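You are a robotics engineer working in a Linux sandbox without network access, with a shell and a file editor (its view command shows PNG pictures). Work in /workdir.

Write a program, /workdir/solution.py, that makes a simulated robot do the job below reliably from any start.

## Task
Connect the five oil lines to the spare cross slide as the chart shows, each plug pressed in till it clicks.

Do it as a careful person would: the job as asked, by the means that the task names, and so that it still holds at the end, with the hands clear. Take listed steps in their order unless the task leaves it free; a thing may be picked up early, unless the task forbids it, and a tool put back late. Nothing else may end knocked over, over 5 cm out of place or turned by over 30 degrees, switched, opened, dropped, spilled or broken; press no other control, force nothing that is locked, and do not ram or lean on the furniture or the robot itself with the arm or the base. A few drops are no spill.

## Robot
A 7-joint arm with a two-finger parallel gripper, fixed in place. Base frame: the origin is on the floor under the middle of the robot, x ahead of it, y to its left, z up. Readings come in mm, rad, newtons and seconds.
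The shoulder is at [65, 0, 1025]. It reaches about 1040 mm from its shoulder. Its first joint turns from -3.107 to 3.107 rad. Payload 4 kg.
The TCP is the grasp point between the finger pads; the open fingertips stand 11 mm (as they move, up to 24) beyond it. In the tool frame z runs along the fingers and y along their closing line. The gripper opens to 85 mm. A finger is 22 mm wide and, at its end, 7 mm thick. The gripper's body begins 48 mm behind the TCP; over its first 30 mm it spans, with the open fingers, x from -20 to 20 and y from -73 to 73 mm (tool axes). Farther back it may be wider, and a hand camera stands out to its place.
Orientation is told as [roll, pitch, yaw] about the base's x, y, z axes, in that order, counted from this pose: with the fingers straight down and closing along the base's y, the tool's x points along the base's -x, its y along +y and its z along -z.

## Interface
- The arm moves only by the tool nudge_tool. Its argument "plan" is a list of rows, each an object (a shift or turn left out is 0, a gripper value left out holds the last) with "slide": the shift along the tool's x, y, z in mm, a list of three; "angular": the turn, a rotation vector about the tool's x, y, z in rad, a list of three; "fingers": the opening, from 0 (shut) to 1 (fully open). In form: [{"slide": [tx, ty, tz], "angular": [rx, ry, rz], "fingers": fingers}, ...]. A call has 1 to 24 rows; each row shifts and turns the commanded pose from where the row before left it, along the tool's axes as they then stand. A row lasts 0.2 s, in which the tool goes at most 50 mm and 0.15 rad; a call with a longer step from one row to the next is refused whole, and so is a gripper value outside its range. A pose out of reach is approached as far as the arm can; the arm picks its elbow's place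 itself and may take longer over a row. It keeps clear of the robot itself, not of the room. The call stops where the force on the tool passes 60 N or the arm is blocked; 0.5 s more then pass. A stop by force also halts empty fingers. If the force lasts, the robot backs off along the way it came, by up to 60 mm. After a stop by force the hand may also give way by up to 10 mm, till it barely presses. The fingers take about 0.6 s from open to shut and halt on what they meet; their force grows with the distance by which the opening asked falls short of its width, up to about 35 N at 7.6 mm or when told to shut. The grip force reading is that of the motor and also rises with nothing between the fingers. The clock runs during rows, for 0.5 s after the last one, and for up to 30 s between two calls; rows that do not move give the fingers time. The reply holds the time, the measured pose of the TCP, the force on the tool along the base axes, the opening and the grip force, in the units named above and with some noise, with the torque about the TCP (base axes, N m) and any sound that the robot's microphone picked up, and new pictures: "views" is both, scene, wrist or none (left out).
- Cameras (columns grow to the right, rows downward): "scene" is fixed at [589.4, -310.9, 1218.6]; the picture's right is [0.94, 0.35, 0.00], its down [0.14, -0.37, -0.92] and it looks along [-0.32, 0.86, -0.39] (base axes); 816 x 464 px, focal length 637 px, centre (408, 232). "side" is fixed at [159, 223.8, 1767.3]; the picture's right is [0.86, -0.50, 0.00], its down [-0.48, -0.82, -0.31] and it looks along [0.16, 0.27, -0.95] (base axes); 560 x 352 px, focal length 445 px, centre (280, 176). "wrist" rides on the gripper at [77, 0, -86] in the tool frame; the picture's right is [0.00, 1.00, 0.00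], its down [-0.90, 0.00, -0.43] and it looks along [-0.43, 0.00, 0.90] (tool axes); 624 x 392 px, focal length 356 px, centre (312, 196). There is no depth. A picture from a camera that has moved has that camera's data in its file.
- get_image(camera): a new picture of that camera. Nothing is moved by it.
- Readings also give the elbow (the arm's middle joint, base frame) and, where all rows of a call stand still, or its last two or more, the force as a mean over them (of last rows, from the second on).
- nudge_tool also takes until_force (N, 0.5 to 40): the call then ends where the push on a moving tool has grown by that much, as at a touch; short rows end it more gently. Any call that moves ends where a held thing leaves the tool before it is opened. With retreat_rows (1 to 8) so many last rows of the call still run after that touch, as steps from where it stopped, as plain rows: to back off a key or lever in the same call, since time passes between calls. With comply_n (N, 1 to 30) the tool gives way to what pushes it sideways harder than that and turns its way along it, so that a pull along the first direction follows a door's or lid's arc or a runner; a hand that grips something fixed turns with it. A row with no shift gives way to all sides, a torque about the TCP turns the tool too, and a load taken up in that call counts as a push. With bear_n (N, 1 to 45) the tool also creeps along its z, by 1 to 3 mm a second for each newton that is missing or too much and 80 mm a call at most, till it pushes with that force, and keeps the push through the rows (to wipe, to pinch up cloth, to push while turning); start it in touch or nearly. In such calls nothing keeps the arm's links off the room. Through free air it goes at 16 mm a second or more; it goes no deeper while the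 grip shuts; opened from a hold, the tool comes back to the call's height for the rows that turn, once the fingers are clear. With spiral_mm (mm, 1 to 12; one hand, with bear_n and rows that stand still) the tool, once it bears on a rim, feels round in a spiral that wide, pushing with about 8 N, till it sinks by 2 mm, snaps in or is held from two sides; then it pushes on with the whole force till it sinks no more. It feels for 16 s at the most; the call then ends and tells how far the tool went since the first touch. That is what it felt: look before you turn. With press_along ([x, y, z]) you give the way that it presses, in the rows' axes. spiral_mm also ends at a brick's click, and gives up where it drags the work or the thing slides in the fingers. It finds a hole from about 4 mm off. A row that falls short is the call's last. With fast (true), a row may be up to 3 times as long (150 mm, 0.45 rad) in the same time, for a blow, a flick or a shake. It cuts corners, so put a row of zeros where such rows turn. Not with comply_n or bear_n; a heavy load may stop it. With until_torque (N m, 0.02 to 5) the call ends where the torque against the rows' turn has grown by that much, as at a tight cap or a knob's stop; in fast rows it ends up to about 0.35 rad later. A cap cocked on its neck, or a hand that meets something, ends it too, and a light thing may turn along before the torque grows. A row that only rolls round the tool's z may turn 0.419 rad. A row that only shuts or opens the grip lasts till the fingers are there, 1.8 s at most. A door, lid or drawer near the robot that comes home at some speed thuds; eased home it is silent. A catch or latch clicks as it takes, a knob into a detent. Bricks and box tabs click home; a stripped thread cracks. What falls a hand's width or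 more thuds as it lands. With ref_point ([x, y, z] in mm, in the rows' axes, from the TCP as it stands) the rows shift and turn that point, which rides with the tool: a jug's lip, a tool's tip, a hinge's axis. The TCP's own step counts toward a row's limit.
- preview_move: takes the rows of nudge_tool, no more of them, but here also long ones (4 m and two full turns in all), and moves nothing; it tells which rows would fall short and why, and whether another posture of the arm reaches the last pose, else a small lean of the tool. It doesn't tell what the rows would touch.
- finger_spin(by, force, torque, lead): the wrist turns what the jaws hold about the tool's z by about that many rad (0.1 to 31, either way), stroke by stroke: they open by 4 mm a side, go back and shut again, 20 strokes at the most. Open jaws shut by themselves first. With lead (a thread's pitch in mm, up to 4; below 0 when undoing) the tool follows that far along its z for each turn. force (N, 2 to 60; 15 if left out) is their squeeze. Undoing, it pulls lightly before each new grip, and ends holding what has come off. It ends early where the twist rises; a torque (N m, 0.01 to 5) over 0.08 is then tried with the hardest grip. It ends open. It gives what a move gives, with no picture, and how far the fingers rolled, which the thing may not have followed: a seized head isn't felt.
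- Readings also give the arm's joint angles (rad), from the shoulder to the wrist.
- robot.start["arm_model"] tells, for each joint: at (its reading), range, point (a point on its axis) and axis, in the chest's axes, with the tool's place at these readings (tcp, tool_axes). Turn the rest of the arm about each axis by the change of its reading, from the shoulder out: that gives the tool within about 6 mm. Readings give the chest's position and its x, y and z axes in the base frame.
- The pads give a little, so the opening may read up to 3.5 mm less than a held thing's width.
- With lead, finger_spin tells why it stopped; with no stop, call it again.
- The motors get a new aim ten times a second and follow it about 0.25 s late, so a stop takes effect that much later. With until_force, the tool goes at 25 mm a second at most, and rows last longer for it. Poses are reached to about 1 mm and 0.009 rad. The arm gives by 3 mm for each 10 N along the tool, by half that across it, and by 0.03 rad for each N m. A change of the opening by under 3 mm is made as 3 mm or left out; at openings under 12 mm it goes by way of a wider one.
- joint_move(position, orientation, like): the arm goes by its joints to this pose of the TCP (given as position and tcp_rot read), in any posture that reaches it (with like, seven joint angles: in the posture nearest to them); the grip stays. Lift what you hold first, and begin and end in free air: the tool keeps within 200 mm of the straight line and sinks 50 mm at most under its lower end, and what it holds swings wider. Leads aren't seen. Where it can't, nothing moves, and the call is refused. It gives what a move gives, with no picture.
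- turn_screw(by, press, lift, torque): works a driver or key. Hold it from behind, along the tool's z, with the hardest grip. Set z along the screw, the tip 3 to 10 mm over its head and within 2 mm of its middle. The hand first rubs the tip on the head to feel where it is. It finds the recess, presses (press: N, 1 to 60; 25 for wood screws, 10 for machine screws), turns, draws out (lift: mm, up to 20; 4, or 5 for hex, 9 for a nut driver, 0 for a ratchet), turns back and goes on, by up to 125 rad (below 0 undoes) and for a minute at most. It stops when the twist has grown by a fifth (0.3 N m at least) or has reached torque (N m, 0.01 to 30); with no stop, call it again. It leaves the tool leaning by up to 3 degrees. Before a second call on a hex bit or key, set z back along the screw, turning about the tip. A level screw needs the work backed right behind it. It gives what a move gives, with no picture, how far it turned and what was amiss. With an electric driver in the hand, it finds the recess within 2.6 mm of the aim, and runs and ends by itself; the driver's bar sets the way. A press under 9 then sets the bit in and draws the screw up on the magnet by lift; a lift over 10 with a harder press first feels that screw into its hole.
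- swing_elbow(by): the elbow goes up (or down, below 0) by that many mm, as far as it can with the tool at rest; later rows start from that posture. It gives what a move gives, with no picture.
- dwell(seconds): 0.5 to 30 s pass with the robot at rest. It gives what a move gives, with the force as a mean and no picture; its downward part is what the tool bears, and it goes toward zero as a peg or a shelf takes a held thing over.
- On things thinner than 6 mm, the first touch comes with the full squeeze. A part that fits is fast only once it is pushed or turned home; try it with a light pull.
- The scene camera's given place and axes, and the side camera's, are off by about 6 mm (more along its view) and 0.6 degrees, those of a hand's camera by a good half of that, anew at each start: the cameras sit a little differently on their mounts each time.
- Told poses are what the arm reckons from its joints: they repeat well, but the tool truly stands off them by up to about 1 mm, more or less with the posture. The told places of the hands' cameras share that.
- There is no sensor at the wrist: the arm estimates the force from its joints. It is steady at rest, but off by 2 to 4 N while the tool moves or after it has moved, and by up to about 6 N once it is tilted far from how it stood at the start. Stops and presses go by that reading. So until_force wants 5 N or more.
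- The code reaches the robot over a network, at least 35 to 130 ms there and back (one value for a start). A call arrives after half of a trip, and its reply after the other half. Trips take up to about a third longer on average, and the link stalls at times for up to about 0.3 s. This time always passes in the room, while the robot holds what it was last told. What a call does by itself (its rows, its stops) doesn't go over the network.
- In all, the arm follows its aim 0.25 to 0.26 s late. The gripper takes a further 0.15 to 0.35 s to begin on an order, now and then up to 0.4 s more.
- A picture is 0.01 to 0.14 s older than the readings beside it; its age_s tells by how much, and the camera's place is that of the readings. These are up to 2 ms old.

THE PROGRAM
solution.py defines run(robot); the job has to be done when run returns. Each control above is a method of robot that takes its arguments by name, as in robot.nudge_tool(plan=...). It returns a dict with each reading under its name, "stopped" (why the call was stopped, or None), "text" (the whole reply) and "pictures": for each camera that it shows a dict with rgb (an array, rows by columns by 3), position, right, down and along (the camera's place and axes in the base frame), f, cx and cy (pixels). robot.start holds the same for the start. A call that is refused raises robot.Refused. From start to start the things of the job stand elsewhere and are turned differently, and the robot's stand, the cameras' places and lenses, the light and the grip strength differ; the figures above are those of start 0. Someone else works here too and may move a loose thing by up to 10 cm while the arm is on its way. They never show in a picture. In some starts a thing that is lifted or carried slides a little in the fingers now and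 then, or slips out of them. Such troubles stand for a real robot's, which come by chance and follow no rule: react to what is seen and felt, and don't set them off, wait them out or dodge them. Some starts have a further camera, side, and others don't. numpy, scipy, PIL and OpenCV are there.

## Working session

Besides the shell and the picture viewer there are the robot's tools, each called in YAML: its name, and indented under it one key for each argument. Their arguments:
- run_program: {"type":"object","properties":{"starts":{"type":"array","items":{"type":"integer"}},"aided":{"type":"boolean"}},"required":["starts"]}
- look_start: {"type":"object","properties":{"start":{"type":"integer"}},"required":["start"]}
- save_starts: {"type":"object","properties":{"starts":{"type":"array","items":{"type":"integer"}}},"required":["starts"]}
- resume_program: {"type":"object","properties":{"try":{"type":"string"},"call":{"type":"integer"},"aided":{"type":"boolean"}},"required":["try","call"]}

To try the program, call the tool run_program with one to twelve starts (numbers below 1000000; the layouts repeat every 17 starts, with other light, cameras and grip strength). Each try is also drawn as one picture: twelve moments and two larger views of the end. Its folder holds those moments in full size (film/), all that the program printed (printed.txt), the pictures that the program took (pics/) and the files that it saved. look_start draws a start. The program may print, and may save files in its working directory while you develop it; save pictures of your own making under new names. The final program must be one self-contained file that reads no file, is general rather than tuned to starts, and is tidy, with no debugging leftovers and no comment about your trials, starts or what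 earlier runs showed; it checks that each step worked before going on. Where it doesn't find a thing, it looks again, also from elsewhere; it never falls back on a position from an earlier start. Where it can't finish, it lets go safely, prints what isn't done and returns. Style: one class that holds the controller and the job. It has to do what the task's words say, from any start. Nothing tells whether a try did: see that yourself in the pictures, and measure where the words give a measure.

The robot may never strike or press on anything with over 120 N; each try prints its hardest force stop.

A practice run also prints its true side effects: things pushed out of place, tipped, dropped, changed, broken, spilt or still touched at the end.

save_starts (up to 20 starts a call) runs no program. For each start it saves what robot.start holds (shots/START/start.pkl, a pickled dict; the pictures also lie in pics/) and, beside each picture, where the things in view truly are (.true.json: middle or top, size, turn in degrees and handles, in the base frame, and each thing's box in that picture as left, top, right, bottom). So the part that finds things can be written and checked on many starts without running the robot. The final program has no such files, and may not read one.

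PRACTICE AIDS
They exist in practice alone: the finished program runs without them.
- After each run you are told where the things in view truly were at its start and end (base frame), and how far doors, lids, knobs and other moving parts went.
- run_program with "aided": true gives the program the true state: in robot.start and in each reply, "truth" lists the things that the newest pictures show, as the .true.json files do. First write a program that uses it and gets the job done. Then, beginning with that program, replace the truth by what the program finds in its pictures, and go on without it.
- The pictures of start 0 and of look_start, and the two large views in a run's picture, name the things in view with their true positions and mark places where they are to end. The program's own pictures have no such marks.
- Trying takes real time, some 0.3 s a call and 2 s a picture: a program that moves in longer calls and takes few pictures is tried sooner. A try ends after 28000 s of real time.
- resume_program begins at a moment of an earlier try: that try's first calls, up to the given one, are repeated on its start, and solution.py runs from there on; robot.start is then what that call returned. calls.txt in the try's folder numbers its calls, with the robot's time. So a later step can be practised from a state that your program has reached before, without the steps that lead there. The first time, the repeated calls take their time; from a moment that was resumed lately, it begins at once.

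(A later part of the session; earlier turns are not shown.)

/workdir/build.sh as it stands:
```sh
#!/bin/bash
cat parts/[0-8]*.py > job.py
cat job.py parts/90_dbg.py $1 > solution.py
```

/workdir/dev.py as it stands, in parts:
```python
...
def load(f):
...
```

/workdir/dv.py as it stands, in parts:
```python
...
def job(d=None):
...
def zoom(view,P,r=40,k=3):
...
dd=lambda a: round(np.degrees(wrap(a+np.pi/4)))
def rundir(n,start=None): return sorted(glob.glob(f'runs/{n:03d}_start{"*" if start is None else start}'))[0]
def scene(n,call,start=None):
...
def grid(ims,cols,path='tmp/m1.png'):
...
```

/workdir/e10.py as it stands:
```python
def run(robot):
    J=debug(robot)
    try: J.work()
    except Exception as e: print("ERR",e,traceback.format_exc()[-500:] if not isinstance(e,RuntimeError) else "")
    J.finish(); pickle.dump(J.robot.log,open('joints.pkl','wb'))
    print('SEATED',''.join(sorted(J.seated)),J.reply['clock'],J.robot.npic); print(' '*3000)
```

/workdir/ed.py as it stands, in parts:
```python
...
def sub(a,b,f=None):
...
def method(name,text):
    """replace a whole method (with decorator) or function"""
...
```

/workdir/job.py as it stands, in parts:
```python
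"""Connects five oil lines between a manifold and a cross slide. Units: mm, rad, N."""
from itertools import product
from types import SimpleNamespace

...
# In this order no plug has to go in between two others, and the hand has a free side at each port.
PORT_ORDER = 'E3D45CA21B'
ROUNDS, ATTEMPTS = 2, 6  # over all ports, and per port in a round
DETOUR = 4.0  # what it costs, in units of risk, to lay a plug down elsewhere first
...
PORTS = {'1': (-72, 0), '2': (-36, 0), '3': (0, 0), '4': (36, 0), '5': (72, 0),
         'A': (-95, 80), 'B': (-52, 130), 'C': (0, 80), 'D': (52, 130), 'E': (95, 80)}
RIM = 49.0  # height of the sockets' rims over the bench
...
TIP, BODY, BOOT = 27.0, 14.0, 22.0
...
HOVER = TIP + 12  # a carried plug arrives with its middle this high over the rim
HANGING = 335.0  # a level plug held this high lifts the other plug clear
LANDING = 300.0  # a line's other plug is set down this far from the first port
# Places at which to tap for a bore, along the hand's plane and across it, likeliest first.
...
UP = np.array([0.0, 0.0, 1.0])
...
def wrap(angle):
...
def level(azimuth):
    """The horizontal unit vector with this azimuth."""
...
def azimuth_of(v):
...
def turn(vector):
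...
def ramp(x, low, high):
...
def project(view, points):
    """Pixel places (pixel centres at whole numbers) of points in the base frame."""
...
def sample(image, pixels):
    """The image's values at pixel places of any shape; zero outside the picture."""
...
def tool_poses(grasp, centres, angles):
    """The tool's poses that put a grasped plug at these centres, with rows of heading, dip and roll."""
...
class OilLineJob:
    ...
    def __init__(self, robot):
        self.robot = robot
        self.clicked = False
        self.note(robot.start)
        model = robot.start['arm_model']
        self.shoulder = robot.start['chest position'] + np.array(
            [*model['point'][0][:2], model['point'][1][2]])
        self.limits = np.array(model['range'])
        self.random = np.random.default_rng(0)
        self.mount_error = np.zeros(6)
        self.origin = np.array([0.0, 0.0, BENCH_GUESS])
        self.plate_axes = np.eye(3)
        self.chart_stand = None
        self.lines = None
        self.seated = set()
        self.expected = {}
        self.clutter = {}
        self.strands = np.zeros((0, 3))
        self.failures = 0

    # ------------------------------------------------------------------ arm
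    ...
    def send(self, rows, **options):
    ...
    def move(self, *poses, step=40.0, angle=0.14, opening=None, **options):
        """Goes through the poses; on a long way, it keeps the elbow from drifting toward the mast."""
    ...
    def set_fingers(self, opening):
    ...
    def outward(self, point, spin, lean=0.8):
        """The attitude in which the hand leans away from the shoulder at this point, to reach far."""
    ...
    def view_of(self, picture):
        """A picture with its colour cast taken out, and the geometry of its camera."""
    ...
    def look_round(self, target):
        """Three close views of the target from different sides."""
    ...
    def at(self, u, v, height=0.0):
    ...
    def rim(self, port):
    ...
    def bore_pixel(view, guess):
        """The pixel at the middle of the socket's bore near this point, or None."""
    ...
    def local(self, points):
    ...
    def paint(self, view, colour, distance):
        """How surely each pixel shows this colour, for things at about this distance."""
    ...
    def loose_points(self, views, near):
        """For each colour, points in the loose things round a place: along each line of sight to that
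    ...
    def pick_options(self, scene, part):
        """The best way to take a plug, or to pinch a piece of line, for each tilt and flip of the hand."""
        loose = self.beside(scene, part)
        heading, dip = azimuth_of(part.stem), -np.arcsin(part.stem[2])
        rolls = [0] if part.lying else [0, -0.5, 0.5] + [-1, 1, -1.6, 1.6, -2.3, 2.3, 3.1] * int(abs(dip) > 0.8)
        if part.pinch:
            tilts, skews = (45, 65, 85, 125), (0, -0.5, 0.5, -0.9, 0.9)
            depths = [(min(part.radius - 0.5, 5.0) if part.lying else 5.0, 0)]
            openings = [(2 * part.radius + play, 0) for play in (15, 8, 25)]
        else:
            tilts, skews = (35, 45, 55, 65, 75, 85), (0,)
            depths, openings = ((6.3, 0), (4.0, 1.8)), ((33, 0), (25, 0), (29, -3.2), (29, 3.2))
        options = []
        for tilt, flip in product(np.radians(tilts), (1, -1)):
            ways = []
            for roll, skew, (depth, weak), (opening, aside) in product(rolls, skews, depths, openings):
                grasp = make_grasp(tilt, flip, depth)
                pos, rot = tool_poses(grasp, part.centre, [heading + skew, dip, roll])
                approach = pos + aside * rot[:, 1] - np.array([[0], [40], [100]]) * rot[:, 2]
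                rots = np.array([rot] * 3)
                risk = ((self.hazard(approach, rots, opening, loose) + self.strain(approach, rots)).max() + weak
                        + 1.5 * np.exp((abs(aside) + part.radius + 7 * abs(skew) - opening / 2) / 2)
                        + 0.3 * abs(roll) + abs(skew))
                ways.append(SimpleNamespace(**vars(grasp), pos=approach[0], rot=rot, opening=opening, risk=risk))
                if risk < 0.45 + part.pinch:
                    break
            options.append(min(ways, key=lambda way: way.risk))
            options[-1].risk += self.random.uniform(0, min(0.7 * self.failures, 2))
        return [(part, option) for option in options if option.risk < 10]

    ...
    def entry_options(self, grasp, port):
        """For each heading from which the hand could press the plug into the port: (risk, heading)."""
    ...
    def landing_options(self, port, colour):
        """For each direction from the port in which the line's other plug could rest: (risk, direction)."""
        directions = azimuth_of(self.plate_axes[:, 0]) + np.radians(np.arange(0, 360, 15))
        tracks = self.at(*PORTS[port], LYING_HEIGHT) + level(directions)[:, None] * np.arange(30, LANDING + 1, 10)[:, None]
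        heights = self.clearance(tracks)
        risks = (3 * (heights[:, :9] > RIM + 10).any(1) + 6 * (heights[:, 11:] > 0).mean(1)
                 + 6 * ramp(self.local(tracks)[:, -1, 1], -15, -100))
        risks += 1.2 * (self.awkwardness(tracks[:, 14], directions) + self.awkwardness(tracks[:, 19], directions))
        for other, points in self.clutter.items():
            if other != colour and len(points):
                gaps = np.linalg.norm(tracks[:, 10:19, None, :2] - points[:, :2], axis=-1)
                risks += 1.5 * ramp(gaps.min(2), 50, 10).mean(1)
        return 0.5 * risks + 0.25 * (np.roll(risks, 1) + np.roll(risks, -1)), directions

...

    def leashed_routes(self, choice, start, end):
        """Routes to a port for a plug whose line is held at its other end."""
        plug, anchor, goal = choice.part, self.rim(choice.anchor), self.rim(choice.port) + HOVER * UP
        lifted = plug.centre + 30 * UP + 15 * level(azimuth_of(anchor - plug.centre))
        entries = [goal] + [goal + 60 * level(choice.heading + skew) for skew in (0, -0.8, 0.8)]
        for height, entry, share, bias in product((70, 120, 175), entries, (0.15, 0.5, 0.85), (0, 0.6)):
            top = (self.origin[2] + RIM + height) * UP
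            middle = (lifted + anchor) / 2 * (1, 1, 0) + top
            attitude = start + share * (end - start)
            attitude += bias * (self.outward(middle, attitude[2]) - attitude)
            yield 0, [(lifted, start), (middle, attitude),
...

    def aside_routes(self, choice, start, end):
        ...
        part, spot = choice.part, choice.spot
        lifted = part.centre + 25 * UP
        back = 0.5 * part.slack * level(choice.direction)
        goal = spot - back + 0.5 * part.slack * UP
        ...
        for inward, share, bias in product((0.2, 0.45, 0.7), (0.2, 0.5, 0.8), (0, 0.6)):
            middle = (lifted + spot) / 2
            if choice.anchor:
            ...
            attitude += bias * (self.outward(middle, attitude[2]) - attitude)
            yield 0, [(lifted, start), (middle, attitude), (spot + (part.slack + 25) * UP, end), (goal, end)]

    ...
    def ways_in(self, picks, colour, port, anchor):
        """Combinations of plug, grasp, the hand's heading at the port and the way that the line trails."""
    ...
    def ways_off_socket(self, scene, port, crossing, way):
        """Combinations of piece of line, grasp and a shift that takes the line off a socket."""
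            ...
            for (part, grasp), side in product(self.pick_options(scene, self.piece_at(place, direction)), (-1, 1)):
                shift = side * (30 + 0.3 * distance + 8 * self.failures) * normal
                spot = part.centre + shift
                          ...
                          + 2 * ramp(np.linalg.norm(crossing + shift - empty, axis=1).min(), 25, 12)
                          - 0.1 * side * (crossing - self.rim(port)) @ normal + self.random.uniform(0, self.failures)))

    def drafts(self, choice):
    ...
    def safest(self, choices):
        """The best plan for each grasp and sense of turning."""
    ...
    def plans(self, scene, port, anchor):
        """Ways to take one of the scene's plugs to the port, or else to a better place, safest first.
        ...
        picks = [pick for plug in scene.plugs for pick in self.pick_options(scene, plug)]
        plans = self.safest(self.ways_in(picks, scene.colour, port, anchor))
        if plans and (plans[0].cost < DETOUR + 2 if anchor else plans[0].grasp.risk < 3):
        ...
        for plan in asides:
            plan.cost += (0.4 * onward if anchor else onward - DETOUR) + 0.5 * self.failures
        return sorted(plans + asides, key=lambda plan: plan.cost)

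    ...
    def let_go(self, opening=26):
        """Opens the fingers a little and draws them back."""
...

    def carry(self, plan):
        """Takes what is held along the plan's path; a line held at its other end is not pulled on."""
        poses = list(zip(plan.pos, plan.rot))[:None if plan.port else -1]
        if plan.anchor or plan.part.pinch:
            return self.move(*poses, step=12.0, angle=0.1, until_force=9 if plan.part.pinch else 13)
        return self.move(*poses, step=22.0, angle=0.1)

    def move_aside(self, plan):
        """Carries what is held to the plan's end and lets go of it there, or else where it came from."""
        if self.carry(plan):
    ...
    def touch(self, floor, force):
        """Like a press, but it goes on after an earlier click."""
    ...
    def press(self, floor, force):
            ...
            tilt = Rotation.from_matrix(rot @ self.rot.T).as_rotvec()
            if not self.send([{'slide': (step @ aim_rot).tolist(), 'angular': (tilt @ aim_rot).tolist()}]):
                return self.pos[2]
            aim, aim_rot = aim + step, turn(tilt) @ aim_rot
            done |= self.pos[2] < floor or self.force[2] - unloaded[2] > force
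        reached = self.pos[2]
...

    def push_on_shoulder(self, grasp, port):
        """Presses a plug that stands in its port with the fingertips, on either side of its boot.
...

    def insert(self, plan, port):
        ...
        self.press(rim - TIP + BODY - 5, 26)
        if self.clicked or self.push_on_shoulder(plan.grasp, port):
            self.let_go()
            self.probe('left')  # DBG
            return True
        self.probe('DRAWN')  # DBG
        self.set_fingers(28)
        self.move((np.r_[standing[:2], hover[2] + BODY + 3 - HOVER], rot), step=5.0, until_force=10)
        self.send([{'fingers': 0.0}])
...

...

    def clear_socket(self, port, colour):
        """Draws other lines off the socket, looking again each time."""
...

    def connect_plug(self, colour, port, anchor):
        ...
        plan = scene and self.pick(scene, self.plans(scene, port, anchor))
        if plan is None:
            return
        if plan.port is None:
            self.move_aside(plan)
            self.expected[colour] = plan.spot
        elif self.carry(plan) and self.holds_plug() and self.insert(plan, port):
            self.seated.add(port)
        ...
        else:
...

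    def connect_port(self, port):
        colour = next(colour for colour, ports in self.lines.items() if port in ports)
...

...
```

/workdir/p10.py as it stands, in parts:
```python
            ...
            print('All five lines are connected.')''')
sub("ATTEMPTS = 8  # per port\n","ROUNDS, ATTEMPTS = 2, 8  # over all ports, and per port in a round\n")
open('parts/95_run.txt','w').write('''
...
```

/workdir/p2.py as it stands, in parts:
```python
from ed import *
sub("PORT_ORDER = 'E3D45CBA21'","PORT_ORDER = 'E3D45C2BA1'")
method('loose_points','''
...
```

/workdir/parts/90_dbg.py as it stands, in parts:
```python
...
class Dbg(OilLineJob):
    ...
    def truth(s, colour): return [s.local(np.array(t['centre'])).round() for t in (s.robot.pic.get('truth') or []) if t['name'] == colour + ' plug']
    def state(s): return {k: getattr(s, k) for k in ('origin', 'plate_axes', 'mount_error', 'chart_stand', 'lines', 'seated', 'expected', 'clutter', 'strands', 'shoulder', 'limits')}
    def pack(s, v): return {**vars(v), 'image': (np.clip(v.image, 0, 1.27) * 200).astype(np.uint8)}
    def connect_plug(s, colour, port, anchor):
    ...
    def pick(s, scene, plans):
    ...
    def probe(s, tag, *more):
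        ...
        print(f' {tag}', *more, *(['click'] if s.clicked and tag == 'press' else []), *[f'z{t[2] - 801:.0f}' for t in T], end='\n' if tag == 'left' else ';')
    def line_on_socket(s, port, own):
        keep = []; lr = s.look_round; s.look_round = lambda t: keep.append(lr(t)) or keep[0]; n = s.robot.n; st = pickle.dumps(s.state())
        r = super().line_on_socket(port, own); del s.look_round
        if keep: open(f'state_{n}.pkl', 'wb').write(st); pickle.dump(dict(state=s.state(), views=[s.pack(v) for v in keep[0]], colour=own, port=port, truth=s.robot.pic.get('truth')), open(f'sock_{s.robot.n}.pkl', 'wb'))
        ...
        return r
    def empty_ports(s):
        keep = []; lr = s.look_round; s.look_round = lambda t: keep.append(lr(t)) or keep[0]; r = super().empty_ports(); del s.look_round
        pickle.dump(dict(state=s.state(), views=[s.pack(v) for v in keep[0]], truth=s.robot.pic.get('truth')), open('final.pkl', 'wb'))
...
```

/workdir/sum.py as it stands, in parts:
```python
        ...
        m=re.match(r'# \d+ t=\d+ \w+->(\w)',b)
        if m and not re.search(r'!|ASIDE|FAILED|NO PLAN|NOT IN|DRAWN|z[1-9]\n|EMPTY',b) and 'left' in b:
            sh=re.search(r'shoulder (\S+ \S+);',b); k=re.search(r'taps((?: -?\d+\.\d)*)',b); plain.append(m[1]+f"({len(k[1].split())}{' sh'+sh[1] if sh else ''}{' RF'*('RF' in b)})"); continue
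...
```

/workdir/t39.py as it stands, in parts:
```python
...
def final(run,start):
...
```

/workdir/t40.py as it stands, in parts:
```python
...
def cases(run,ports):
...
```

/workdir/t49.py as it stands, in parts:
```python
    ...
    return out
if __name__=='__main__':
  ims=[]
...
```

View /workdir/tmp/m1.png

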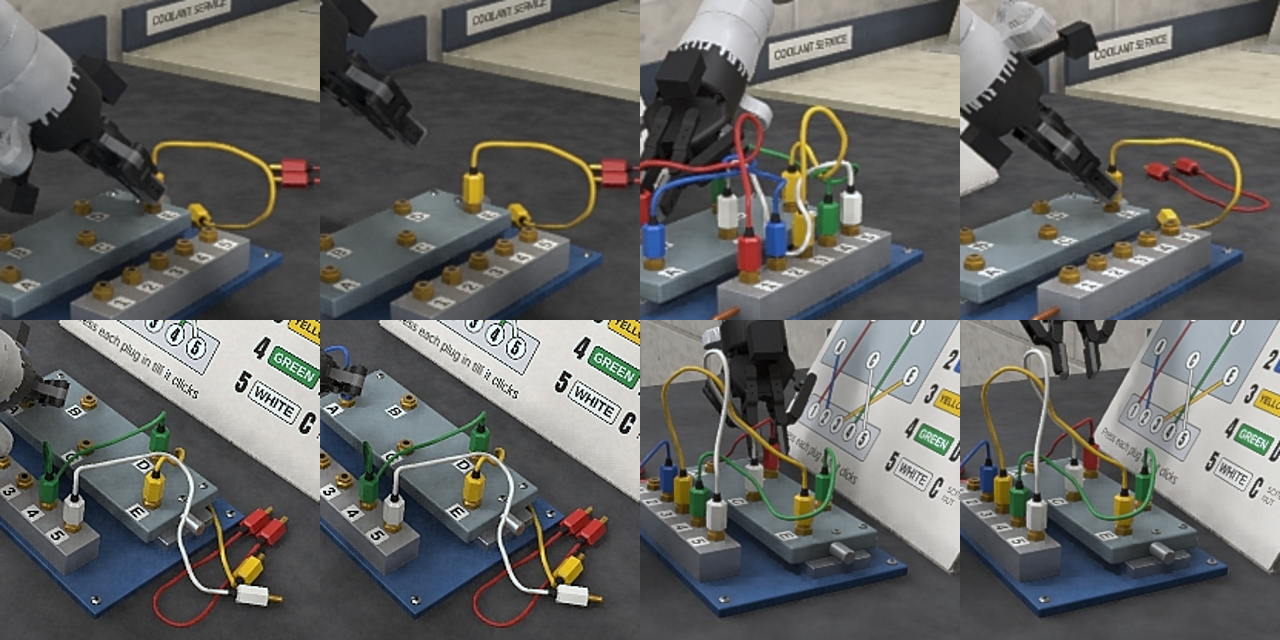

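```bash
cd /workdir && cat > t54.py <<'E'
from dv import *
"""zoom on a port: run:start:file:port"""
ims=[]
for a in sys.argv[1:]:
    run,st,f,port=a.split(':'); d=pickle.load(open(f'{rundir(int(run),int(st))}/{f}.pkl','rb')); J=job(); vars(J).update(d['state'])
    for v in d['views']:
        v=SimpleNamespace(**{**v,'image':v['image'].astype(np.float32)/200}); ims.append(zoom(v,J.rim(port)+8*UP,45,1).resize((220,220),Image.BICUBIC))
grid(ims,6)
E
ls runs/032_start111 runs/032_start102 runs/032_start105 | grep sock | tr '\n' ' '; python t54.py 32:111:final:4 32:111:final:2 32:111:$(ls runs/032_start111 | grep -E "sock_(59|58)" | head -1 | cut -d. -f1):2 32:102:sock_463:C 32:105:sock_687:C 32:102:sock_595:C
```

```text
sock_1032.pkl sock_1118.pkl sock_1155.pkl sock_1192.pkl sock_1229.pkl sock_1260.pkl sock_1339.pkl sock_1369.pkl sock_1401.pkl sock_1441.pkl sock_1472.pkl sock_1501.pkl sock_1535.pkl sock_1570.pkl sock_235.pkl sock_312.pkl sock_385.pkl sock_463.pkl sock_595.pkl sock_725.pkl sock_758.pkl sock_790.pkl sock_822.pkl sock_852.pkl sock_922.pkl sock_992.pkl sock_1002.pkl sock_1074.pkl sock_1149.pkl sock_1231.pkl sock_1266.pkl sock_1303.pkl sock_1338.pkl sock_221.pkl sock_300.pkl sock_465.pkl sock_497.pkl sock_562.pkl sock_635.pkl sock_657.pkl sock_687.pkl sock_802.pkl sock_848.pkl sock_897.pkl sock_1048.pkl sock_1137.pkl sock_1226.pkl sock_1315.pkl sock_1404.pkl sock_161.pkl sock_282.pkl sock_345.pkl sock_422.pkl sock_488.pkl sock_519.pkl sock_597.pkl sock_699.pkl sock_762.pkl sock_834.pkl sock_959.pkl 
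```

View /workdir/tmp/m1.png

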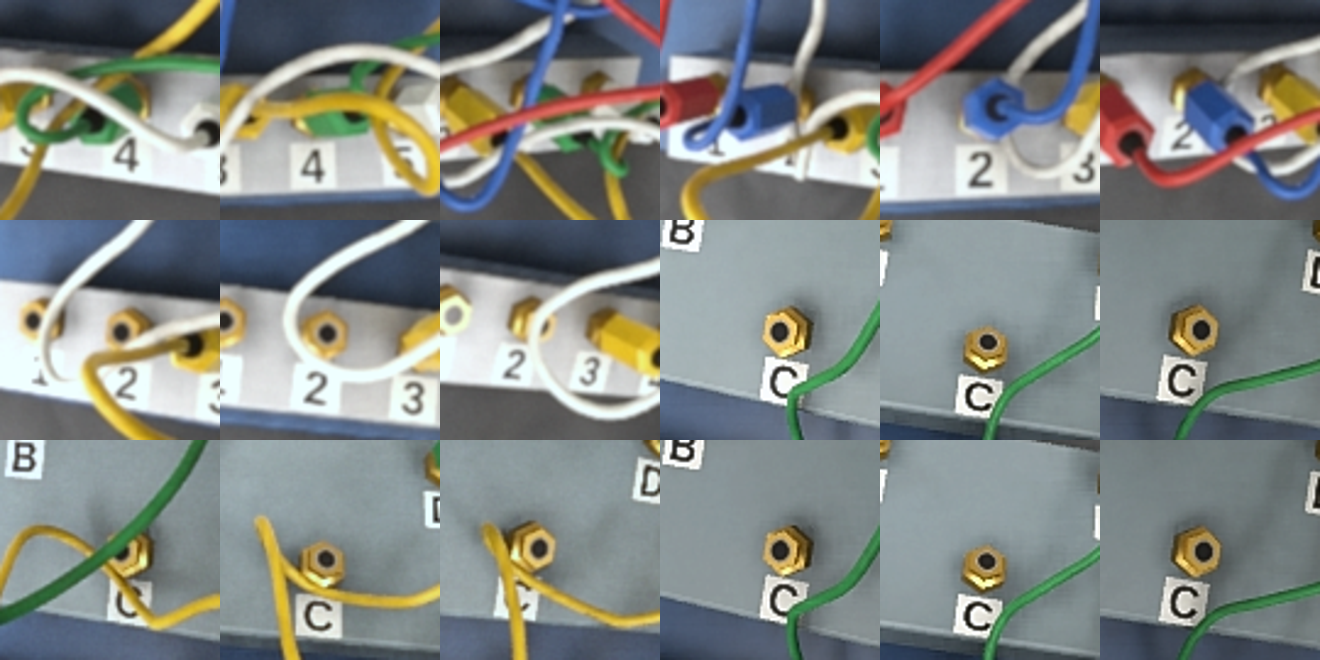

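```bash
cd /workdir && cat > t55.py <<'E'
from dv import *
"""pictures of a run between two calls, zoomed on a port: run start from to port"""
run,st,a,b=map(int,sys.argv[1:5]); d=rundir(run,st); J=job(); vars(J).update(pickle.load(open(sorted(glob.glob(d+'/state_*.pkl'))[0],'rb'))); ims=[]
calls=[l for l in open(d+'/calls.txt') if 'get_image' in l]; fs=sorted(glob.glob(d+'/pics/*.png'),key=lambda f:int(os.path.basename(f).split('_')[0]))
for f in fs:
    n=int(os.path.basename(f).split('_')[0])
    if a<=n<=b:
        m=json.load(open(f[:-3]+'json')); m=m.get('camera') if isinstance(m.get('camera'),dict) else m
        v=J.view_of({**m,'rgb':np.array(Image.open(f).convert('RGB'))}); P=J.rim(sys.argv[5])+15*UP; r=int(70*v.f/np.linalg.norm(P-v.place)); ims.append(zoom(v,P,r,1).resize((300,300),Image.BICUBIC)); print(os.path.basename(f),end=' ')
grid(ims[:8],4)
E
python t55.py 32 102 481 600 C
```

```text
498_wrist.png 526_scene.png 528_scene.png 531_scene.png 536_wrist.png 540_wrist.png 544_wrist.png 548_wrist.png 552_wrist.png 555_wrist.png 562_wrist.png 573_wrist.png 
```

View /workdir/tmp/m1.png

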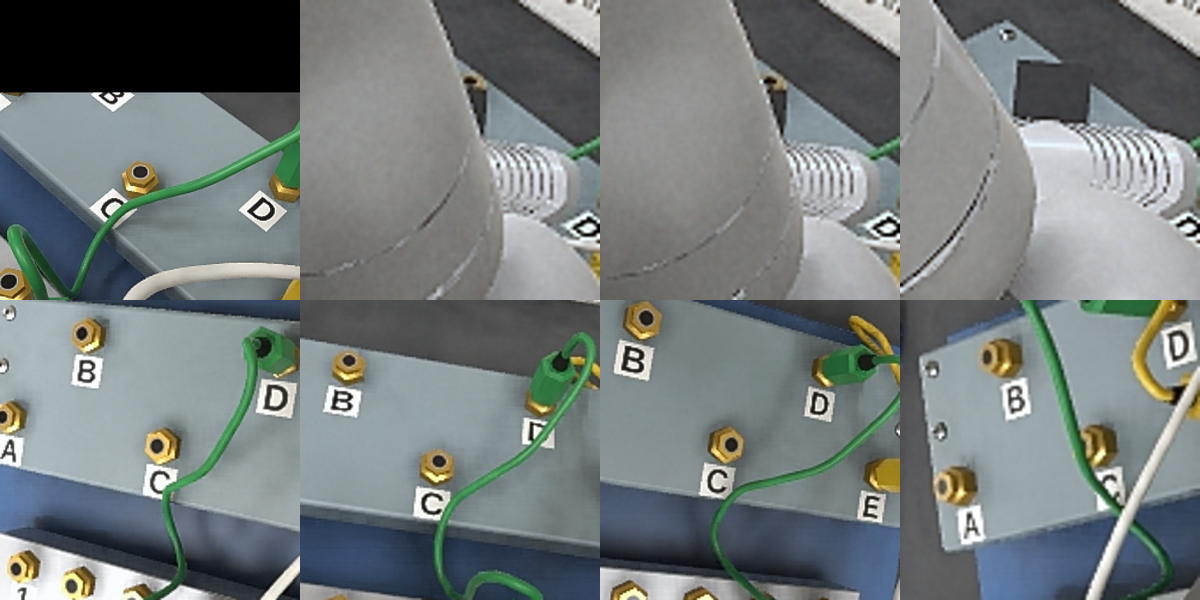

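```bash
cd /workdir && cat > t56.py <<'E'
from dv import *
def load(f):
    d=pickle.load(open(f,'rb')); J=job(); vars(J).update(d['state']); return J,[SimpleNamespace(**{**v,'image':v['image'].astype(np.float32)/200}) for v in d['views']],d
if __name__=='__main__':
  rows=[]
  for f in sorted(glob.glob('runs/03[0-2]_*/final.pkl')):
    J,V,d=load(f)
    for c,ps in J.lines.items():
        for p in ps:
            body=J.rim(p)+np.linspace(6,22,5)[:,None]*UP; sh=[sample(J.paint(v,c,300),project(v,body)).mean() for v in V]; b=sum(J.bore_pixel(v,J.rim(p)) is not None for v in V)
            true=any(t['name']==c+' plug' and np.linalg.norm(t['centre']-J.rim(p)-12*UP)<8 for t in d['truth'])
            if b or not true: rows.append(f'{f[6:-10].replace("_start",":")} {p} {"in" if true else "OUT"} b{b} {np.mean(sh):.2f}')
  print(*rows,sep='; ')
  for f in sorted(glob.glob('runs/032_*/sock_*.pkl')):
    J,V,d=load(f)
    if d['port'] in '21AB' and 'C' in J.seated:
        P=J.loose_points(V,J.rim(d['port']))['white']-J.rim(d['port']); P=P[(P[:,2]>-5)&(P[:,2]<50)]; r=np.sort(np.hypot(*P.T[:2]))
        if len(r)>12 and r[12]<40: print(f[6:],d['port'],r[[0,12,min(40,len(r)-1)]].round(),(P[np.argsort(np.hypot(*P.T[:2]))[:12]].mean(0)@J.plate_axes).round())
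E
python t56.py
```

```text
30:70 1 in b1 0.83; 30:70 A in b2 0.75; 30:70 3 in b2 0.36; 30:70 4 in b1 0.62; 30:75 1 in b1 0.87; 30:75 B in b1 0.57; 30:75 A in b1 0.87; 30:75 3 in b1 0.68; 30:75 5 in b1 0.56; 30:77 2 in b2 0.35; 30:77 A in b1 0.80; 30:77 3 in b1 0.67; 30:79 1 in b1 0.78; 30:79 A in b1 0.73; 30:79 3 in b1 0.60; 30:79 E in b1 0.64; 30:79 4 in b1 0.46; 30:80 1 OUT b3 0.00; 30:80 B in b1 0.74; 30:80 2 in b1 0.69; 30:80 A in b1 0.84; 30:80 3 in b2 0.77; 30:80 E in b1 0.66; 30:80 4 in b1 0.77; 30:81 1 in b1 0.92; 30:81 A in b1 0.41; 30:81 3 in b1 0.57; 30:81 E in b1 0.82; 30:81 D in b1 0.89; 30:82 1 OUT b3 0.00; 30:82 3 in b1 0.50; 30:82 E in b2 0.55; 30:82 4 in b1 0.62; 30:84 1 in b1 0.86; 30:84 2 in b1 0.72; 30:84 4 in b1 0.37; 31:100 1 OUT b1 0.00; 31:100 3 in b1 0.64; 31:100 E in b1 0.75; 31:100 5 in b1 0.72; 31:100 C in b1 0.73; 31:101 B in b1 0.91; 31:101 2 in b2 0.50; 31:101 3 in b1 0.80; 31:101 E in b1 0.84; 31:86 2 in b2 0.51; 31:86 E in b1 0.90; 31:90 B in b1 0.96; 31:90 A in b1 0.70; 31:90 3 in b1 0.49; 31:90 E in b1 0.46; 31:92 A in b2 0.60; 31:92 3 in b1 0.80; 31:94 1 OUT b2 0.00; 31:94 2 in b1 0.62; 31:94 A in b1 0.81; 31:94 E in b1 0.86; 31:94 4 in b1 0.57; 31:97 1 in b2 0.81; 31:97 2 in b1 0.30; 31:97 3 in b1 0.66; 31:97 E in b1 0.73; 31:99 2 in b1 0.81; 31:99 3 in b1 0.98; 31:99 E in b1 0.97; 31:99 5 in b1 0.52; 32:102 1 in b2 0.84; 32:102 2 in b1 0.80; 32:102 A in b1 0.85; 32:102 3 OUT b2 0.00; 32:102 E in b1 0.82; 32:104 1 in b2 0.50; 32:104 2 in b1 0.62; 32:104 3 in b1 0.58; 32:105 1 in b1 0.63; 32:105 3 in b1 0.86; 32:105 E in b1 0.71; 32:106 1 in b1 0.71; 32:106 2 in b1 0.78; 32:106 E in b1 0.78; 32:106 4 OUT b3 0.00; 32:106 5 in b1 0.63; 32:108 1 in b2 0.67; 32:108 A in b1 0.95; 32:108 3 in b1 0.92; 32:108 E in b1 0.71; 32:108 C in b1 0.70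; 32:111 3 in b1 0.47; 32:111 4 in b1 0.00; 32:111 C in b1 0.28; 32:112 1 in b2 0.79; 32:112 A in b1 0.89; 32:112 3 in b1 0.89; 32:112 E in b1 0.58; 32:112 4 in b1 0.72; 32:117 B in b1 0.92; 32:117 A in b1 0.52; 32:117 3 in b1 0.76; 32:117 E in b1 0.77
32_start104/sock_480.pkl A [18. 25. 32.] [-16.   7.  10.]
32_start104/sock_550.pkl 2 [2. 5. 8.] [ 1. -1. 35.]
32_start104/sock_583.pkl 2 [2. 5. 8.] [ 1.  0. 37.]
32_start104/sock_654.pkl 1 [11. 13. 15.] [ 2. -2.  1.]
32_start104/sock_799.pkl B [ 9. 32. 73.] [-17.   7.  31.]
32_start105/sock_1074.pkl 2 [ 1. 13. 16.] [-0.  2. 14.]
32_start105/sock_1149.pkl 1 [ 5. 12. 15.] [-0. -4. 24.]
32_start105/sock_1231.pkl B [10. 17. 65.] [-0. -0. -3.]
32_start105/sock_1266.pkl B [10. 21. 66.] [  1. -10.  -2.]
32_start105/sock_1303.pkl B [ 9. 21. 71.] [-2.  0. -2.]
32_start105/sock_1338.pkl B [10. 22. 70.] [  1. -12.  -2.]
32_start106/sock_548.pkl A [13. 24. 68.] [  3. -16.  -1.]
32_start106/sock_616.pkl 2 [ 4.  9. 16.] [ 6.  1. 40.]
32_start106/sock_679.pkl 1 [ 7. 13. 14.] [ 7. -5. 15.]
32_start106/sock_708.pkl 1 [ 6. 13. 16.] [ 7. -3.  7.]
32_start106/sock_737.pkl 1 [ 8. 13. 15.] [ 7. -4.  7.]
32_start106/sock_767.pkl 1 [ 9. 14. 16.] [ 8. -3.  3.]
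32_start111/sock_597.pkl 2 [ 7.  9. 13.] [-4.  7. 15.]
32_start111/sock_699.pkl 2 [0. 2. 5.] [-1.  0.  8.]
32_start111/sock_762.pkl 1 [ 6.  8. 10.] [-0.  4. 30.]
32_start112/sock_628.pkl 2 [ 4. 15. 26.] [-0.  4. 10.]
32_start112/sock_659.pkl 2 [ 4. 20. 39.] [-8.  1. 15.]
32_start112/sock_732.pkl 1 [ 2. 10. 19.] [ 1. -2. 25.]
32_start112/sock_762.pkl 1 [ 1.  6. 17.] [-0. -2. 26.]
32_start117/sock_611.pkl 2 [ 5.  9. 13.] [ 4. -1. 27.]
32_start117/sock_679.pkl 1 [ 4.  9. 13.] [-2.  3. 24.]
32_start117/sock_764.pkl B [14. 21. 77.] [ -0. -12.  -4.]
```

```bash
cd /workdir && python - <<'E'
from ed import *
sub("PORT_ORDER = 'E3D45CA21B'","PORT_ORDER = 'E3D45CBA21'")
sub("from itertools import product\n","from collections import Counter\nfrom itertools import product\n")
sub("ROUNDS, ATTEMPTS = 2, 6 ","ROUNDS, ATTEMPTS = 2, 8 ")
sub("        self.failures = 0\n","        self.tried = Counter()  # how the attempts at the present port have ended\n")
sub("self.random.uniform(0, min(0.7 * self.failures, 2))","self.random.uniform(0, min(0.5 * self.tried.total(), 2))")
# --- landing: handedness
method('ways_in','''    def ways_in(self, picks, scene, port, anchor):
        """Combinations of plug, grasp, the hand's heading at the port and the way that the line trails.
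        A line keeps the U in which it lay: with that bend turned toward the trail, it curls up."""
        entries = {}
        risks, directions = (self.landing_options(port, scene.colour) if anchor is None else
                             (np.zeros(1), azimuth_of(self.rim(anchor) - self.rim(port))[None]))
        for plug, grasp in picks:
            key = grasp.tilt, grasp.flip
            entries[key] = entries.get(key) or self.entry_options(grasp, port)
            habit = 0.4 * abs(grasp.tilt - 0.85) + 0.2 * (grasp.flip < 0)
            bend = np.sign(sum(np.cross(plug.stem, other.centre - plug.centre)[2] for other in scene.plugs))
            for risk, heading in entries[key]:
                askew = wrap(directions + np.pi - heading)
                curl = (bend * askew if bend else abs(askew)) * (anchor is None)
                trailing = (risks + 1.5 * ramp(abs(askew), 1.1, 2.6)
                            + 2.5 * ramp(curl, 0.2, 0.7) * ramp(curl, 3.1, 2.2))
                yield SimpleNamespace(
                    part=plug, grasp=grasp, port=port, anchor=anchor, heading=heading,
                    final=tool_poses(grasp, 0, [heading, np.pi / 2, 0])[1], direction=directions[np.argmin(trailing)],
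                    routes=self.leashed_routes if anchor else self.hanging_routes,
                    cost=grasp.risk + risk + trailing.min() + habit)
''')
sub("self.ways_in(picks, scene.colour, port, anchor)","self.ways_in(picks, scene, port, anchor)")
# risk weight
sub("        return [(part, option) for option in options if option.risk < 10]",
    "        options = [option for option in options if option.risk < 10]\n"
    "        for option in options:\n"
    "            option.risk += (0.3 + self.tried['missed']) * max(option.risk - 2.5, 0)\n"
    "        return [(part, option) for option in options]")
sub("(0.4 * onward if anchor else onward - DETOUR) + 0.5 * self.failures","(0.4 * onward if anchor else onward - DETOUR) + 1.2 * self.tried['aside']")
# snags
method('leashed_routes','''    def lead_out(self, choice, start, lifted):
        """The beginning of a route. After a snag it leads out along the knob, off which a line then slips."""
        hooked = self.tried['snagged'] and self.local(lifted)[0] > 100
        return [(lifted, start)] + [(self.at(215, 100, 35), start)] * bool(hooked)

    def leashed_routes(self, choice, start, end):
        """Routes to a port for a plug whose line is held at its other end. After a snag they go so high
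        that the line lifts off what it lies round, and after a clamped line they come in from above."""
        plug, anchor, goal = choice.part, self.rim(choice.anchor), self.rim(choice.port) + HOVER * UP
        lead = self.lead_out(choice, start, plug.centre + 30 * UP + 15 * level(azimuth_of(anchor - plug.centre)))
        entries = [goal] + [goal + 60 * level(choice.heading + skew) for skew in (0, -0.8, 0.8)]
        for height, entry, share, bias in product((70, 120, 175, 225), entries, (0.15, 0.5, 0.85), (0, 0.6)):
            middle = (lead[-1][0] + anchor) / 2 * (1, 1, 0) + (self.origin[2] + RIM + height) * UP
            over = entry * (1, 1, 0) + (self.origin[2] + RIM + min(height, 175)) * UP
            attitude = start + share * (end - start)
            attitude += bias * (self.outward(middle, attitude[2]) - attitude)
            flaw = (4 * (self.tried['snagged'] % 3 > 0) * ramp(height, 225, 120)
                    + 2 * (self.tried['clamped'] % 2) * (height < 100 or entry is not goal))
            yield flaw, [*lead, (middle, attitude), (over, end + (height > 150) * 0.5 * (attitude - end)),
                         (entry + 10 * UP, end), (goal, end)]
''')
sub("        lifted = part.centre + 25 * UP\n","        lead = self.lead_out(choice, start, part.centre + 25 * UP)\n")
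sub("middle = (lifted + spot) / 2","middle = (lead[-1][0] + spot) / 2")
sub("yield 0, [(lifted, start), (middle, attitude), (spot +","yield 0, [*lead, (middle, attitude), (spot +")
sub("(30 + 0.3 * distance + 8 * self.failures) * normal","(30 + 0.3 * distance + 8 * min(self.tried['cleared'], 3)) * normal")
sub("+ self.random.uniform(0, self.failures)))","\n                          + self.random.uniform(0, min(self.tried['cleared'], 2))))")
sub("@ normal \n","@ normal\n")
# socket check
method('line_on_socket','''    def line_on_socket(self, port, own, certain):
        """Looks whether another line lies where a plug would clamp it on the socket; if that is certain,
        takes the nearest. Returns a scene, the place and the line's direction there, or None.
        White is hard to tell from the pale blocks, so it counts only then."""
        colours = [colour for colour, ports in self.lines.items()
                   if colour != own and self.seated & set(ports) and (certain or colour != 'white')]
        if not colours:
            return None
        rim = self.rim(port)
        loose = self.loose_points(self.look_round(rim), rim)
        points = np.concatenate([loose[colour] for colour in colours])
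        self.strands = points[points[:, 2] > rim[2] + 4]
        crossings = []
        for colour in colours:
            offsets = loose[colour] - rim
            near = offsets[(np.hypot(*offsets.T[:2]) < 16 + 10 * certain) & (offsets[:, 2] < 28 + 15 * certain)
                           & (offsets[:, 2] > (-4 if colour == 'white' else -8))]
            if len(near) > 25:
                way = np.linalg.svd(near - near.mean(0), full_matrices=False)[2][0]
                crossing = near.mean(0) - way * (near.mean(0)[:2] @ way[:2]) / max(way[:2] @ way[:2], 0.3)
                print('   line near socket', colour, len(near), (crossing @ self.plate_axes).round(1))  # DBG
                gap = np.hypot(*crossing[:2]) - 7.5 - 2.5 * ramp(crossing[2], 0, 4) + 10 * (colour == 'white')
                if certain or gap < 0:
                    crossings.append((gap, SimpleNamespace(colour=colour, loose=loose), rim + crossing, way))
        return min(crossings, key=lambda entry: entry[0])[1:] if crossings else None
''')
method('empty_ports','''    def looks_empty(self, port, views):
        """Whether the views show the port's bore and no plug of its colour."""
        body = self.rim(port) + np.linspace(6, 22, 5)[:, None] * UP
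        shown = [sample(self.paint(view, self.colour_of(port), 300), project(view, body)) for view in views]
        return np.mean(shown) < 0.15 and any(self.bore_pixel(view, self.rim(port)) is not None for view in views)

    def empty_ports(self):
        """Looks over all ports, and once more at each that seems to have no plug."""
        views = self.look_round(self.at(0, 50, RIM))
        return {port for port in PORTS
                if self.looks_empty(port, views) and self.looks_empty(port, self.look_round(self.rim(port)))}
''')
method('carry','''    def carry(self, plan):
        """Takes what is held along the plan's path; a line held at its other end is not pulled on."""
        poses = list(zip(plan.pos, plan.rot))[:None if plan.port else -1]
        if not plan.anchor and not plan.part.pinch:
            return self.move(*poses, step=22.0, angle=0.1)
        arrived = self.move(*poses, step=12.0, angle=0.1, until_force=9 if plan.part.pinch else 13)
        self.tried['snagged'] += bool(plan.anchor) and 'force' in str(self.reply['stopped'])
        return arrived
''')
sub('''            if not self.send([{'slide': (step @ aim_rot).tolist(), 'angular': (tilt @ aim_rot).tolist()}]):
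                return self.pos[2]
            aim, aim_rot = aim + step, turn(tilt) @ aim_rot
''','''            if self.send([{'slide': (step @ aim_rot).tolist(), 'angular': (tilt @ aim_rot).tolist()}]):
                aim, aim_rot = aim + step, turn(tilt) @ aim_rot
            elif 'left the tool' in str(self.reply['stopped']):
                aim, aim_rot = self.pos, self.rot
            else:
                return self.pos[2]
''')
method('push_on_shoulder','''    def stands_in_bore(self):
        """Whether the held plug's stem resists small shifts to both sides."""
        forces = []
        for shift in (2.0, -4.0, 2.0):
            self.send([{'slide': [0, shift, 0]}])
            forces.append(self.force @ self.rot[:, 1])
        print(f' wiggle {forces[1] - forces[0]:.0f};', end='')  # DBG
        return forces[1] - forces[0] > 7

    def settle_by_shoulder(self, grasp, port):
        """Sets the fingertips on a plug that stands in its port, on either side of its boot, and presses
        it home if need be. Tells whether it is right down, which it is not with a line caught under it."""
        self.set_fingers(26)
        corner = self.pos + self.rot @ [11 * grasp.flip, 0, 24.3]
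        offset = self.rim(port) + (BODY + TIP) * UP - corner
        self.shift(offset * UP, step=8.0)
        self.shift(offset * (1, 1, 0), step=8.0)
        self.set_fingers(10)
        home = self.pos[2] - TIP + BODY
        proud = self.touch(home - 5, 8) - home
        print(f' shoulder {proud:.1f}', end='')  # DBG
        if not self.clicked or proud > PROUD:
            self.touch(home - 5, 54)
            self.shift(6 * UP, step=3.0)
            proud = self.touch(home - 5, 8) - home
            print(f' again {proud:.1f};', end='')  # DBG
        return proud < PROUD
''')
sub("LANDING = 300.0","PROUD = 3.0  # felt with the fingertips, a plug that stands higher than this is not home\nLANDING = 300.0")
sub('''        if self.clicked or self.push_on_shoulder(plan.grasp, port):
            self.let_go()
''','''        if not self.clicked and not self.stands_in_bore():
            self.shift((hover - self.pos) * UP, step=4.0)
            print(' BESIDE')  # DBG
            return False
        down = self.settle_by_shoulder(plan.grasp, port)
        if self.clicked and (down or self.tried['clamped'] > 3):
            self.let_go()
''')
sub("        self.probe('DRAWN')  # DBG\n","        self.probe('DRAWN')  # DBG\n        self.tried['clamped'] += 1\n")
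method('clear_socket','''    def clear_socket(self, port, colour, clamped):
        """Draws other lines off the socket, looking again each time."""
        for certain in (clamped, False, False):
            found = self.line_on_socket(port, colour, certain)
            if found is None:
                return
            plan = self.pick(found[0], self.safest(self.ways_off_socket(found[0], port, *found[1:])))
            if plan:
                self.move_aside(plan)
            self.tried['cleared'] += 1
''')
sub('''        if plan is None:
            return
        if plan.port is None:
            self.move_aside(plan)
''','''        if plan is None:
            self.tried['missed'] += 1
        elif plan.port is None:
            self.move_aside(plan)
            self.tried['aside'] += 1
''')
method('connect_port','''    def colour_of(self, port):
        return next(colour for colour, ports in self.lines.items() if port in ports)

    def connect_port(self, port):
        colour = self.colour_of(port)
        anchor = next((other for other in self.lines[colour] if other in self.seated), None)
        self.tried, clamped = Counter(), 0
        for _ in range(ATTEMPTS):
            if port not in self.seated:
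                self.clear_socket(port, colour, self.tried['clamped'] > clamped)
                clamped = self.tried['clamped']
                self.connect_plug(colour, port, anchor)
''')
# debug wrappers
sub("def line_on_socket(s, port, own):","def line_on_socket(s, port, own, certain):")
sub("super().line_on_socket(port, own)","super().line_on_socket(port, own, certain)")
sub("s.look_round = lambda t: keep.append(lr(t)) or keep[0]; r = super().empty_ports()","s.look_round = lambda t: keep.append(lr(t)) or keep[-1]; r = super().empty_ports()")
sub("'strands', 'shoulder'","'strands', 'tried', 'shoulder'")
E
./build.sh e10.py; grep -n "failures" parts/*.py; cat t40.py
```

```text
from dv import *
from t22 import show
import re
from multiprocessing import Pool
def one(a):
    run,st,call,port=a; J,sc,d=scene(run,call,st); t=time.time(); pl=J.plans(sc,port,d['anchor'])
    if not pl: return f'{st}:{call}:{port} NO PLAN'
    q=pl[0]; f=''
    if q.port and not q.anchor:
        k=np.argmax(np.where(np.arange(len(q.pos))>0,1,0)*(q.tips[:,2]>J.origin[2]+250)*np.arange(len(q.pos))); 
        y=q.rot[k][:,1]*-q.grasp.flip; f=f'land {dd(azimuth_of(np.cross(y,UP)))}'
    return f'{st}:{call}:{port} {time.time()-t:.0f}s c{q.cost:.1f} r{q.grasp.risk:.1f} {"" if q.port else "ASIDE"+"P"*q.part.pinch} t{np.degrees(q.grasp.tilt):.0f}/{q.grasp.flip} h{dd(getattr(q,"heading",-np.pi/4))} tr{dd(q.direction)} sp{np.degrees(q.spin):.0f} dr{J.drift(q.pos,q.rot).max():.1f} {f}'
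def cases(run,ports):
    for d in sorted(glob.glob(f'runs/{run:03d}_*')):
        seen=set()
        for m in re.finditer(r'# \d+ t=\d+ \w+->(\w)\n(?:.*!.*\n)* +(\d+) saw',open(d+'/printed.txt').read()):
            if m[1] in ports and m[1] not in seen: seen.add(m[1]); yield run,int(d.split('start')[1]),int(m[2]),m[1]
if __name__=='__main__':
    with Pool(os.cpu_count()) as p: print(*p.map(one,sorted(cases(int(sys.argv[1]),sys.argv[2]),key=lambda c:c[3])),sep='\n')
```

```bash
cd /workdir && cat > t57.py <<'E'
from t40 import *
def two(a):
    run,st,call,port,new,seated=a; J,sc,d=scene(run,call,st); J.tried=Counter()
    if seated is not None: J.seated=set(seated)
    pl=J.plans(sc,new,d['anchor'])
    if not pl: return f'{st}:{new} NO PLAN'
    q=pl[0]; bend=np.sign(sum(np.cross(q.part.stem,o.centre-q.part.centre)[2] for o in sc.plugs))
    return f'{st}:{new} c{q.cost:.1f} r{q.grasp.risk:.1f} '+(f't{np.degrees(q.grasp.tilt):.0f}/{q.grasp.flip} h{dd(q.heading)} tr{dd(q.direction)} curl{np.degrees(bend*wrap(q.direction+np.pi-q.heading)):.0f} sp{np.degrees(q.spin):.0f}' if q.port else 'ASIDE')
if __name__=='__main__':
    L=[c+(c[3],None) for c in cases(32,'E')]+[c+('5',None) for c in cases(32,'5')]+[c+('B','E3D45C') for c in cases(32,'1')]+[c+('A','E3D45CB') for c in cases(32,'A')]
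    with Pool(2) as p: R=p.map(two,L)
    for i in range(0,len(R),2): print(f'{R[i]:58}',R[i+1] if i+1<len(R) else '')
E
time python t57.py
```

```text
102:E c6.3 r1.1 t55/-1 h0 tr0 curl180 sp-71                104:E c3.0 r0.7 t45/-1 h180 tr0 curl0 sp112
105:E c6.6 r0.8 t65/1 h-60 tr30 curl-90 sp-138             106:E c2.7 r0.8 t45/1 h-180 tr0 curl0 sp95
108:E c4.6 r0.7 t45/-1 h180 tr15 curl-15 sp94              111:E c3.2 r0.7 t45/-1 h-135 tr30 curl-15 sp134
112:E c4.4 r1.1 t65/-1 h-180 tr0 curl0 sp97                117:E c4.8 r1.6 t65/-1 h165 tr15 curl-30 sp80
102:5 c6.1 r0.7 t45/-1 h-45 tr15 curl-120 sp-123           104:5 c5.4 r0.6 t85/-1 h-30 tr15 curl-135 sp-100
105:5 c5.5 r0.6 t45/-1 h-45 tr15 curl-120 sp-130           106:5 c4.8 r0.6 t45/-1 h-75 tr15 curl-90 sp-159
108:5 c7.0 r0.8 t45/-1 h0 tr0 curl180 sp-82                111:5 c7.2 r0.6 t65/-1 h0 tr15 curl-165 sp236
112:5 c5.9 r1.2 t45/-1 h-75 tr15 curl-90 sp-131            117:5 c7.4 r0.6 t65/1 h-45 tr15 curl-120 sp-156
102:B c8.4 r0.6 ASIDE                                      104:B c6.8 r0.8 t55/-1 h-120 tr-165 curl-135 sp118
105:B c7.3 r0.4 t35/1 h15 tr-165 curl0 sp-79               106:B c5.3 r0.7 t45/1 h-180 tr-180 curl-180 sp53
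108:B c7.5 r1.7 t55/-1 h-105 tr150 curl-75 sp158           111:B c6.7 r0.7 t45/-1 h-105 tr165 curl-90 sp186
112:B c8.2 r0.6 ASIDE                                      117:B c7.8 r1.6 ASIDE
102:A c5.0 r0.8 t45/1 h-60 tr165 curl-45 sp-135            104:A c4.0 r0.7 t45/-1 h-120 tr180 curl-120 sp-190
105:A c5.8 r0.7 t45/-1 h-45 tr180 curl-45 sp-145           106:A c8.8 r2.0 t65/-1 h-60 tr165 curl-45 sp-168
108:A c4.5 r0.8 t45/-1 h-90 tr150 curl-60 sp-150           111:A c7.4 r0.7 ASIDE
112:A c4.0 r0.5 t45/-1 h-105 tr135 curl-60 sp-199          117:A c5.9 r1.8 t35/1 h-45 tr165 curl-30 sp-100
real	4m13.421s
user	5m49.660s
sys	0m2.195s
```

```bash
cd /workdir && python - <<'E'
from ed import *
sub('''        for other, points in self.clutter.items():
''','''        empty = np.array([self.rim(other)[:2] for other in PORTS if other not in self.seated | {port}] + [(0, 0)])
        risks += ramp(np.linalg.norm(tracks[:, :, None, :2] - empty, axis=-1).min((1, 2)), 45, 20)
        for other, points in self.clutter.items():
''')
E
sed -i 's/sh=re.search(r.shoulder (\\S+ \\S+);.,b)/sh=re.search(r"shoulder (\\S+(?: again \\S+)?)",b)/; s/NOT IN|DRAWN/NOT IN|BESIDE|DRAWN/' sum.py; ./build.sh e10.py
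```

```text
(no output)
```

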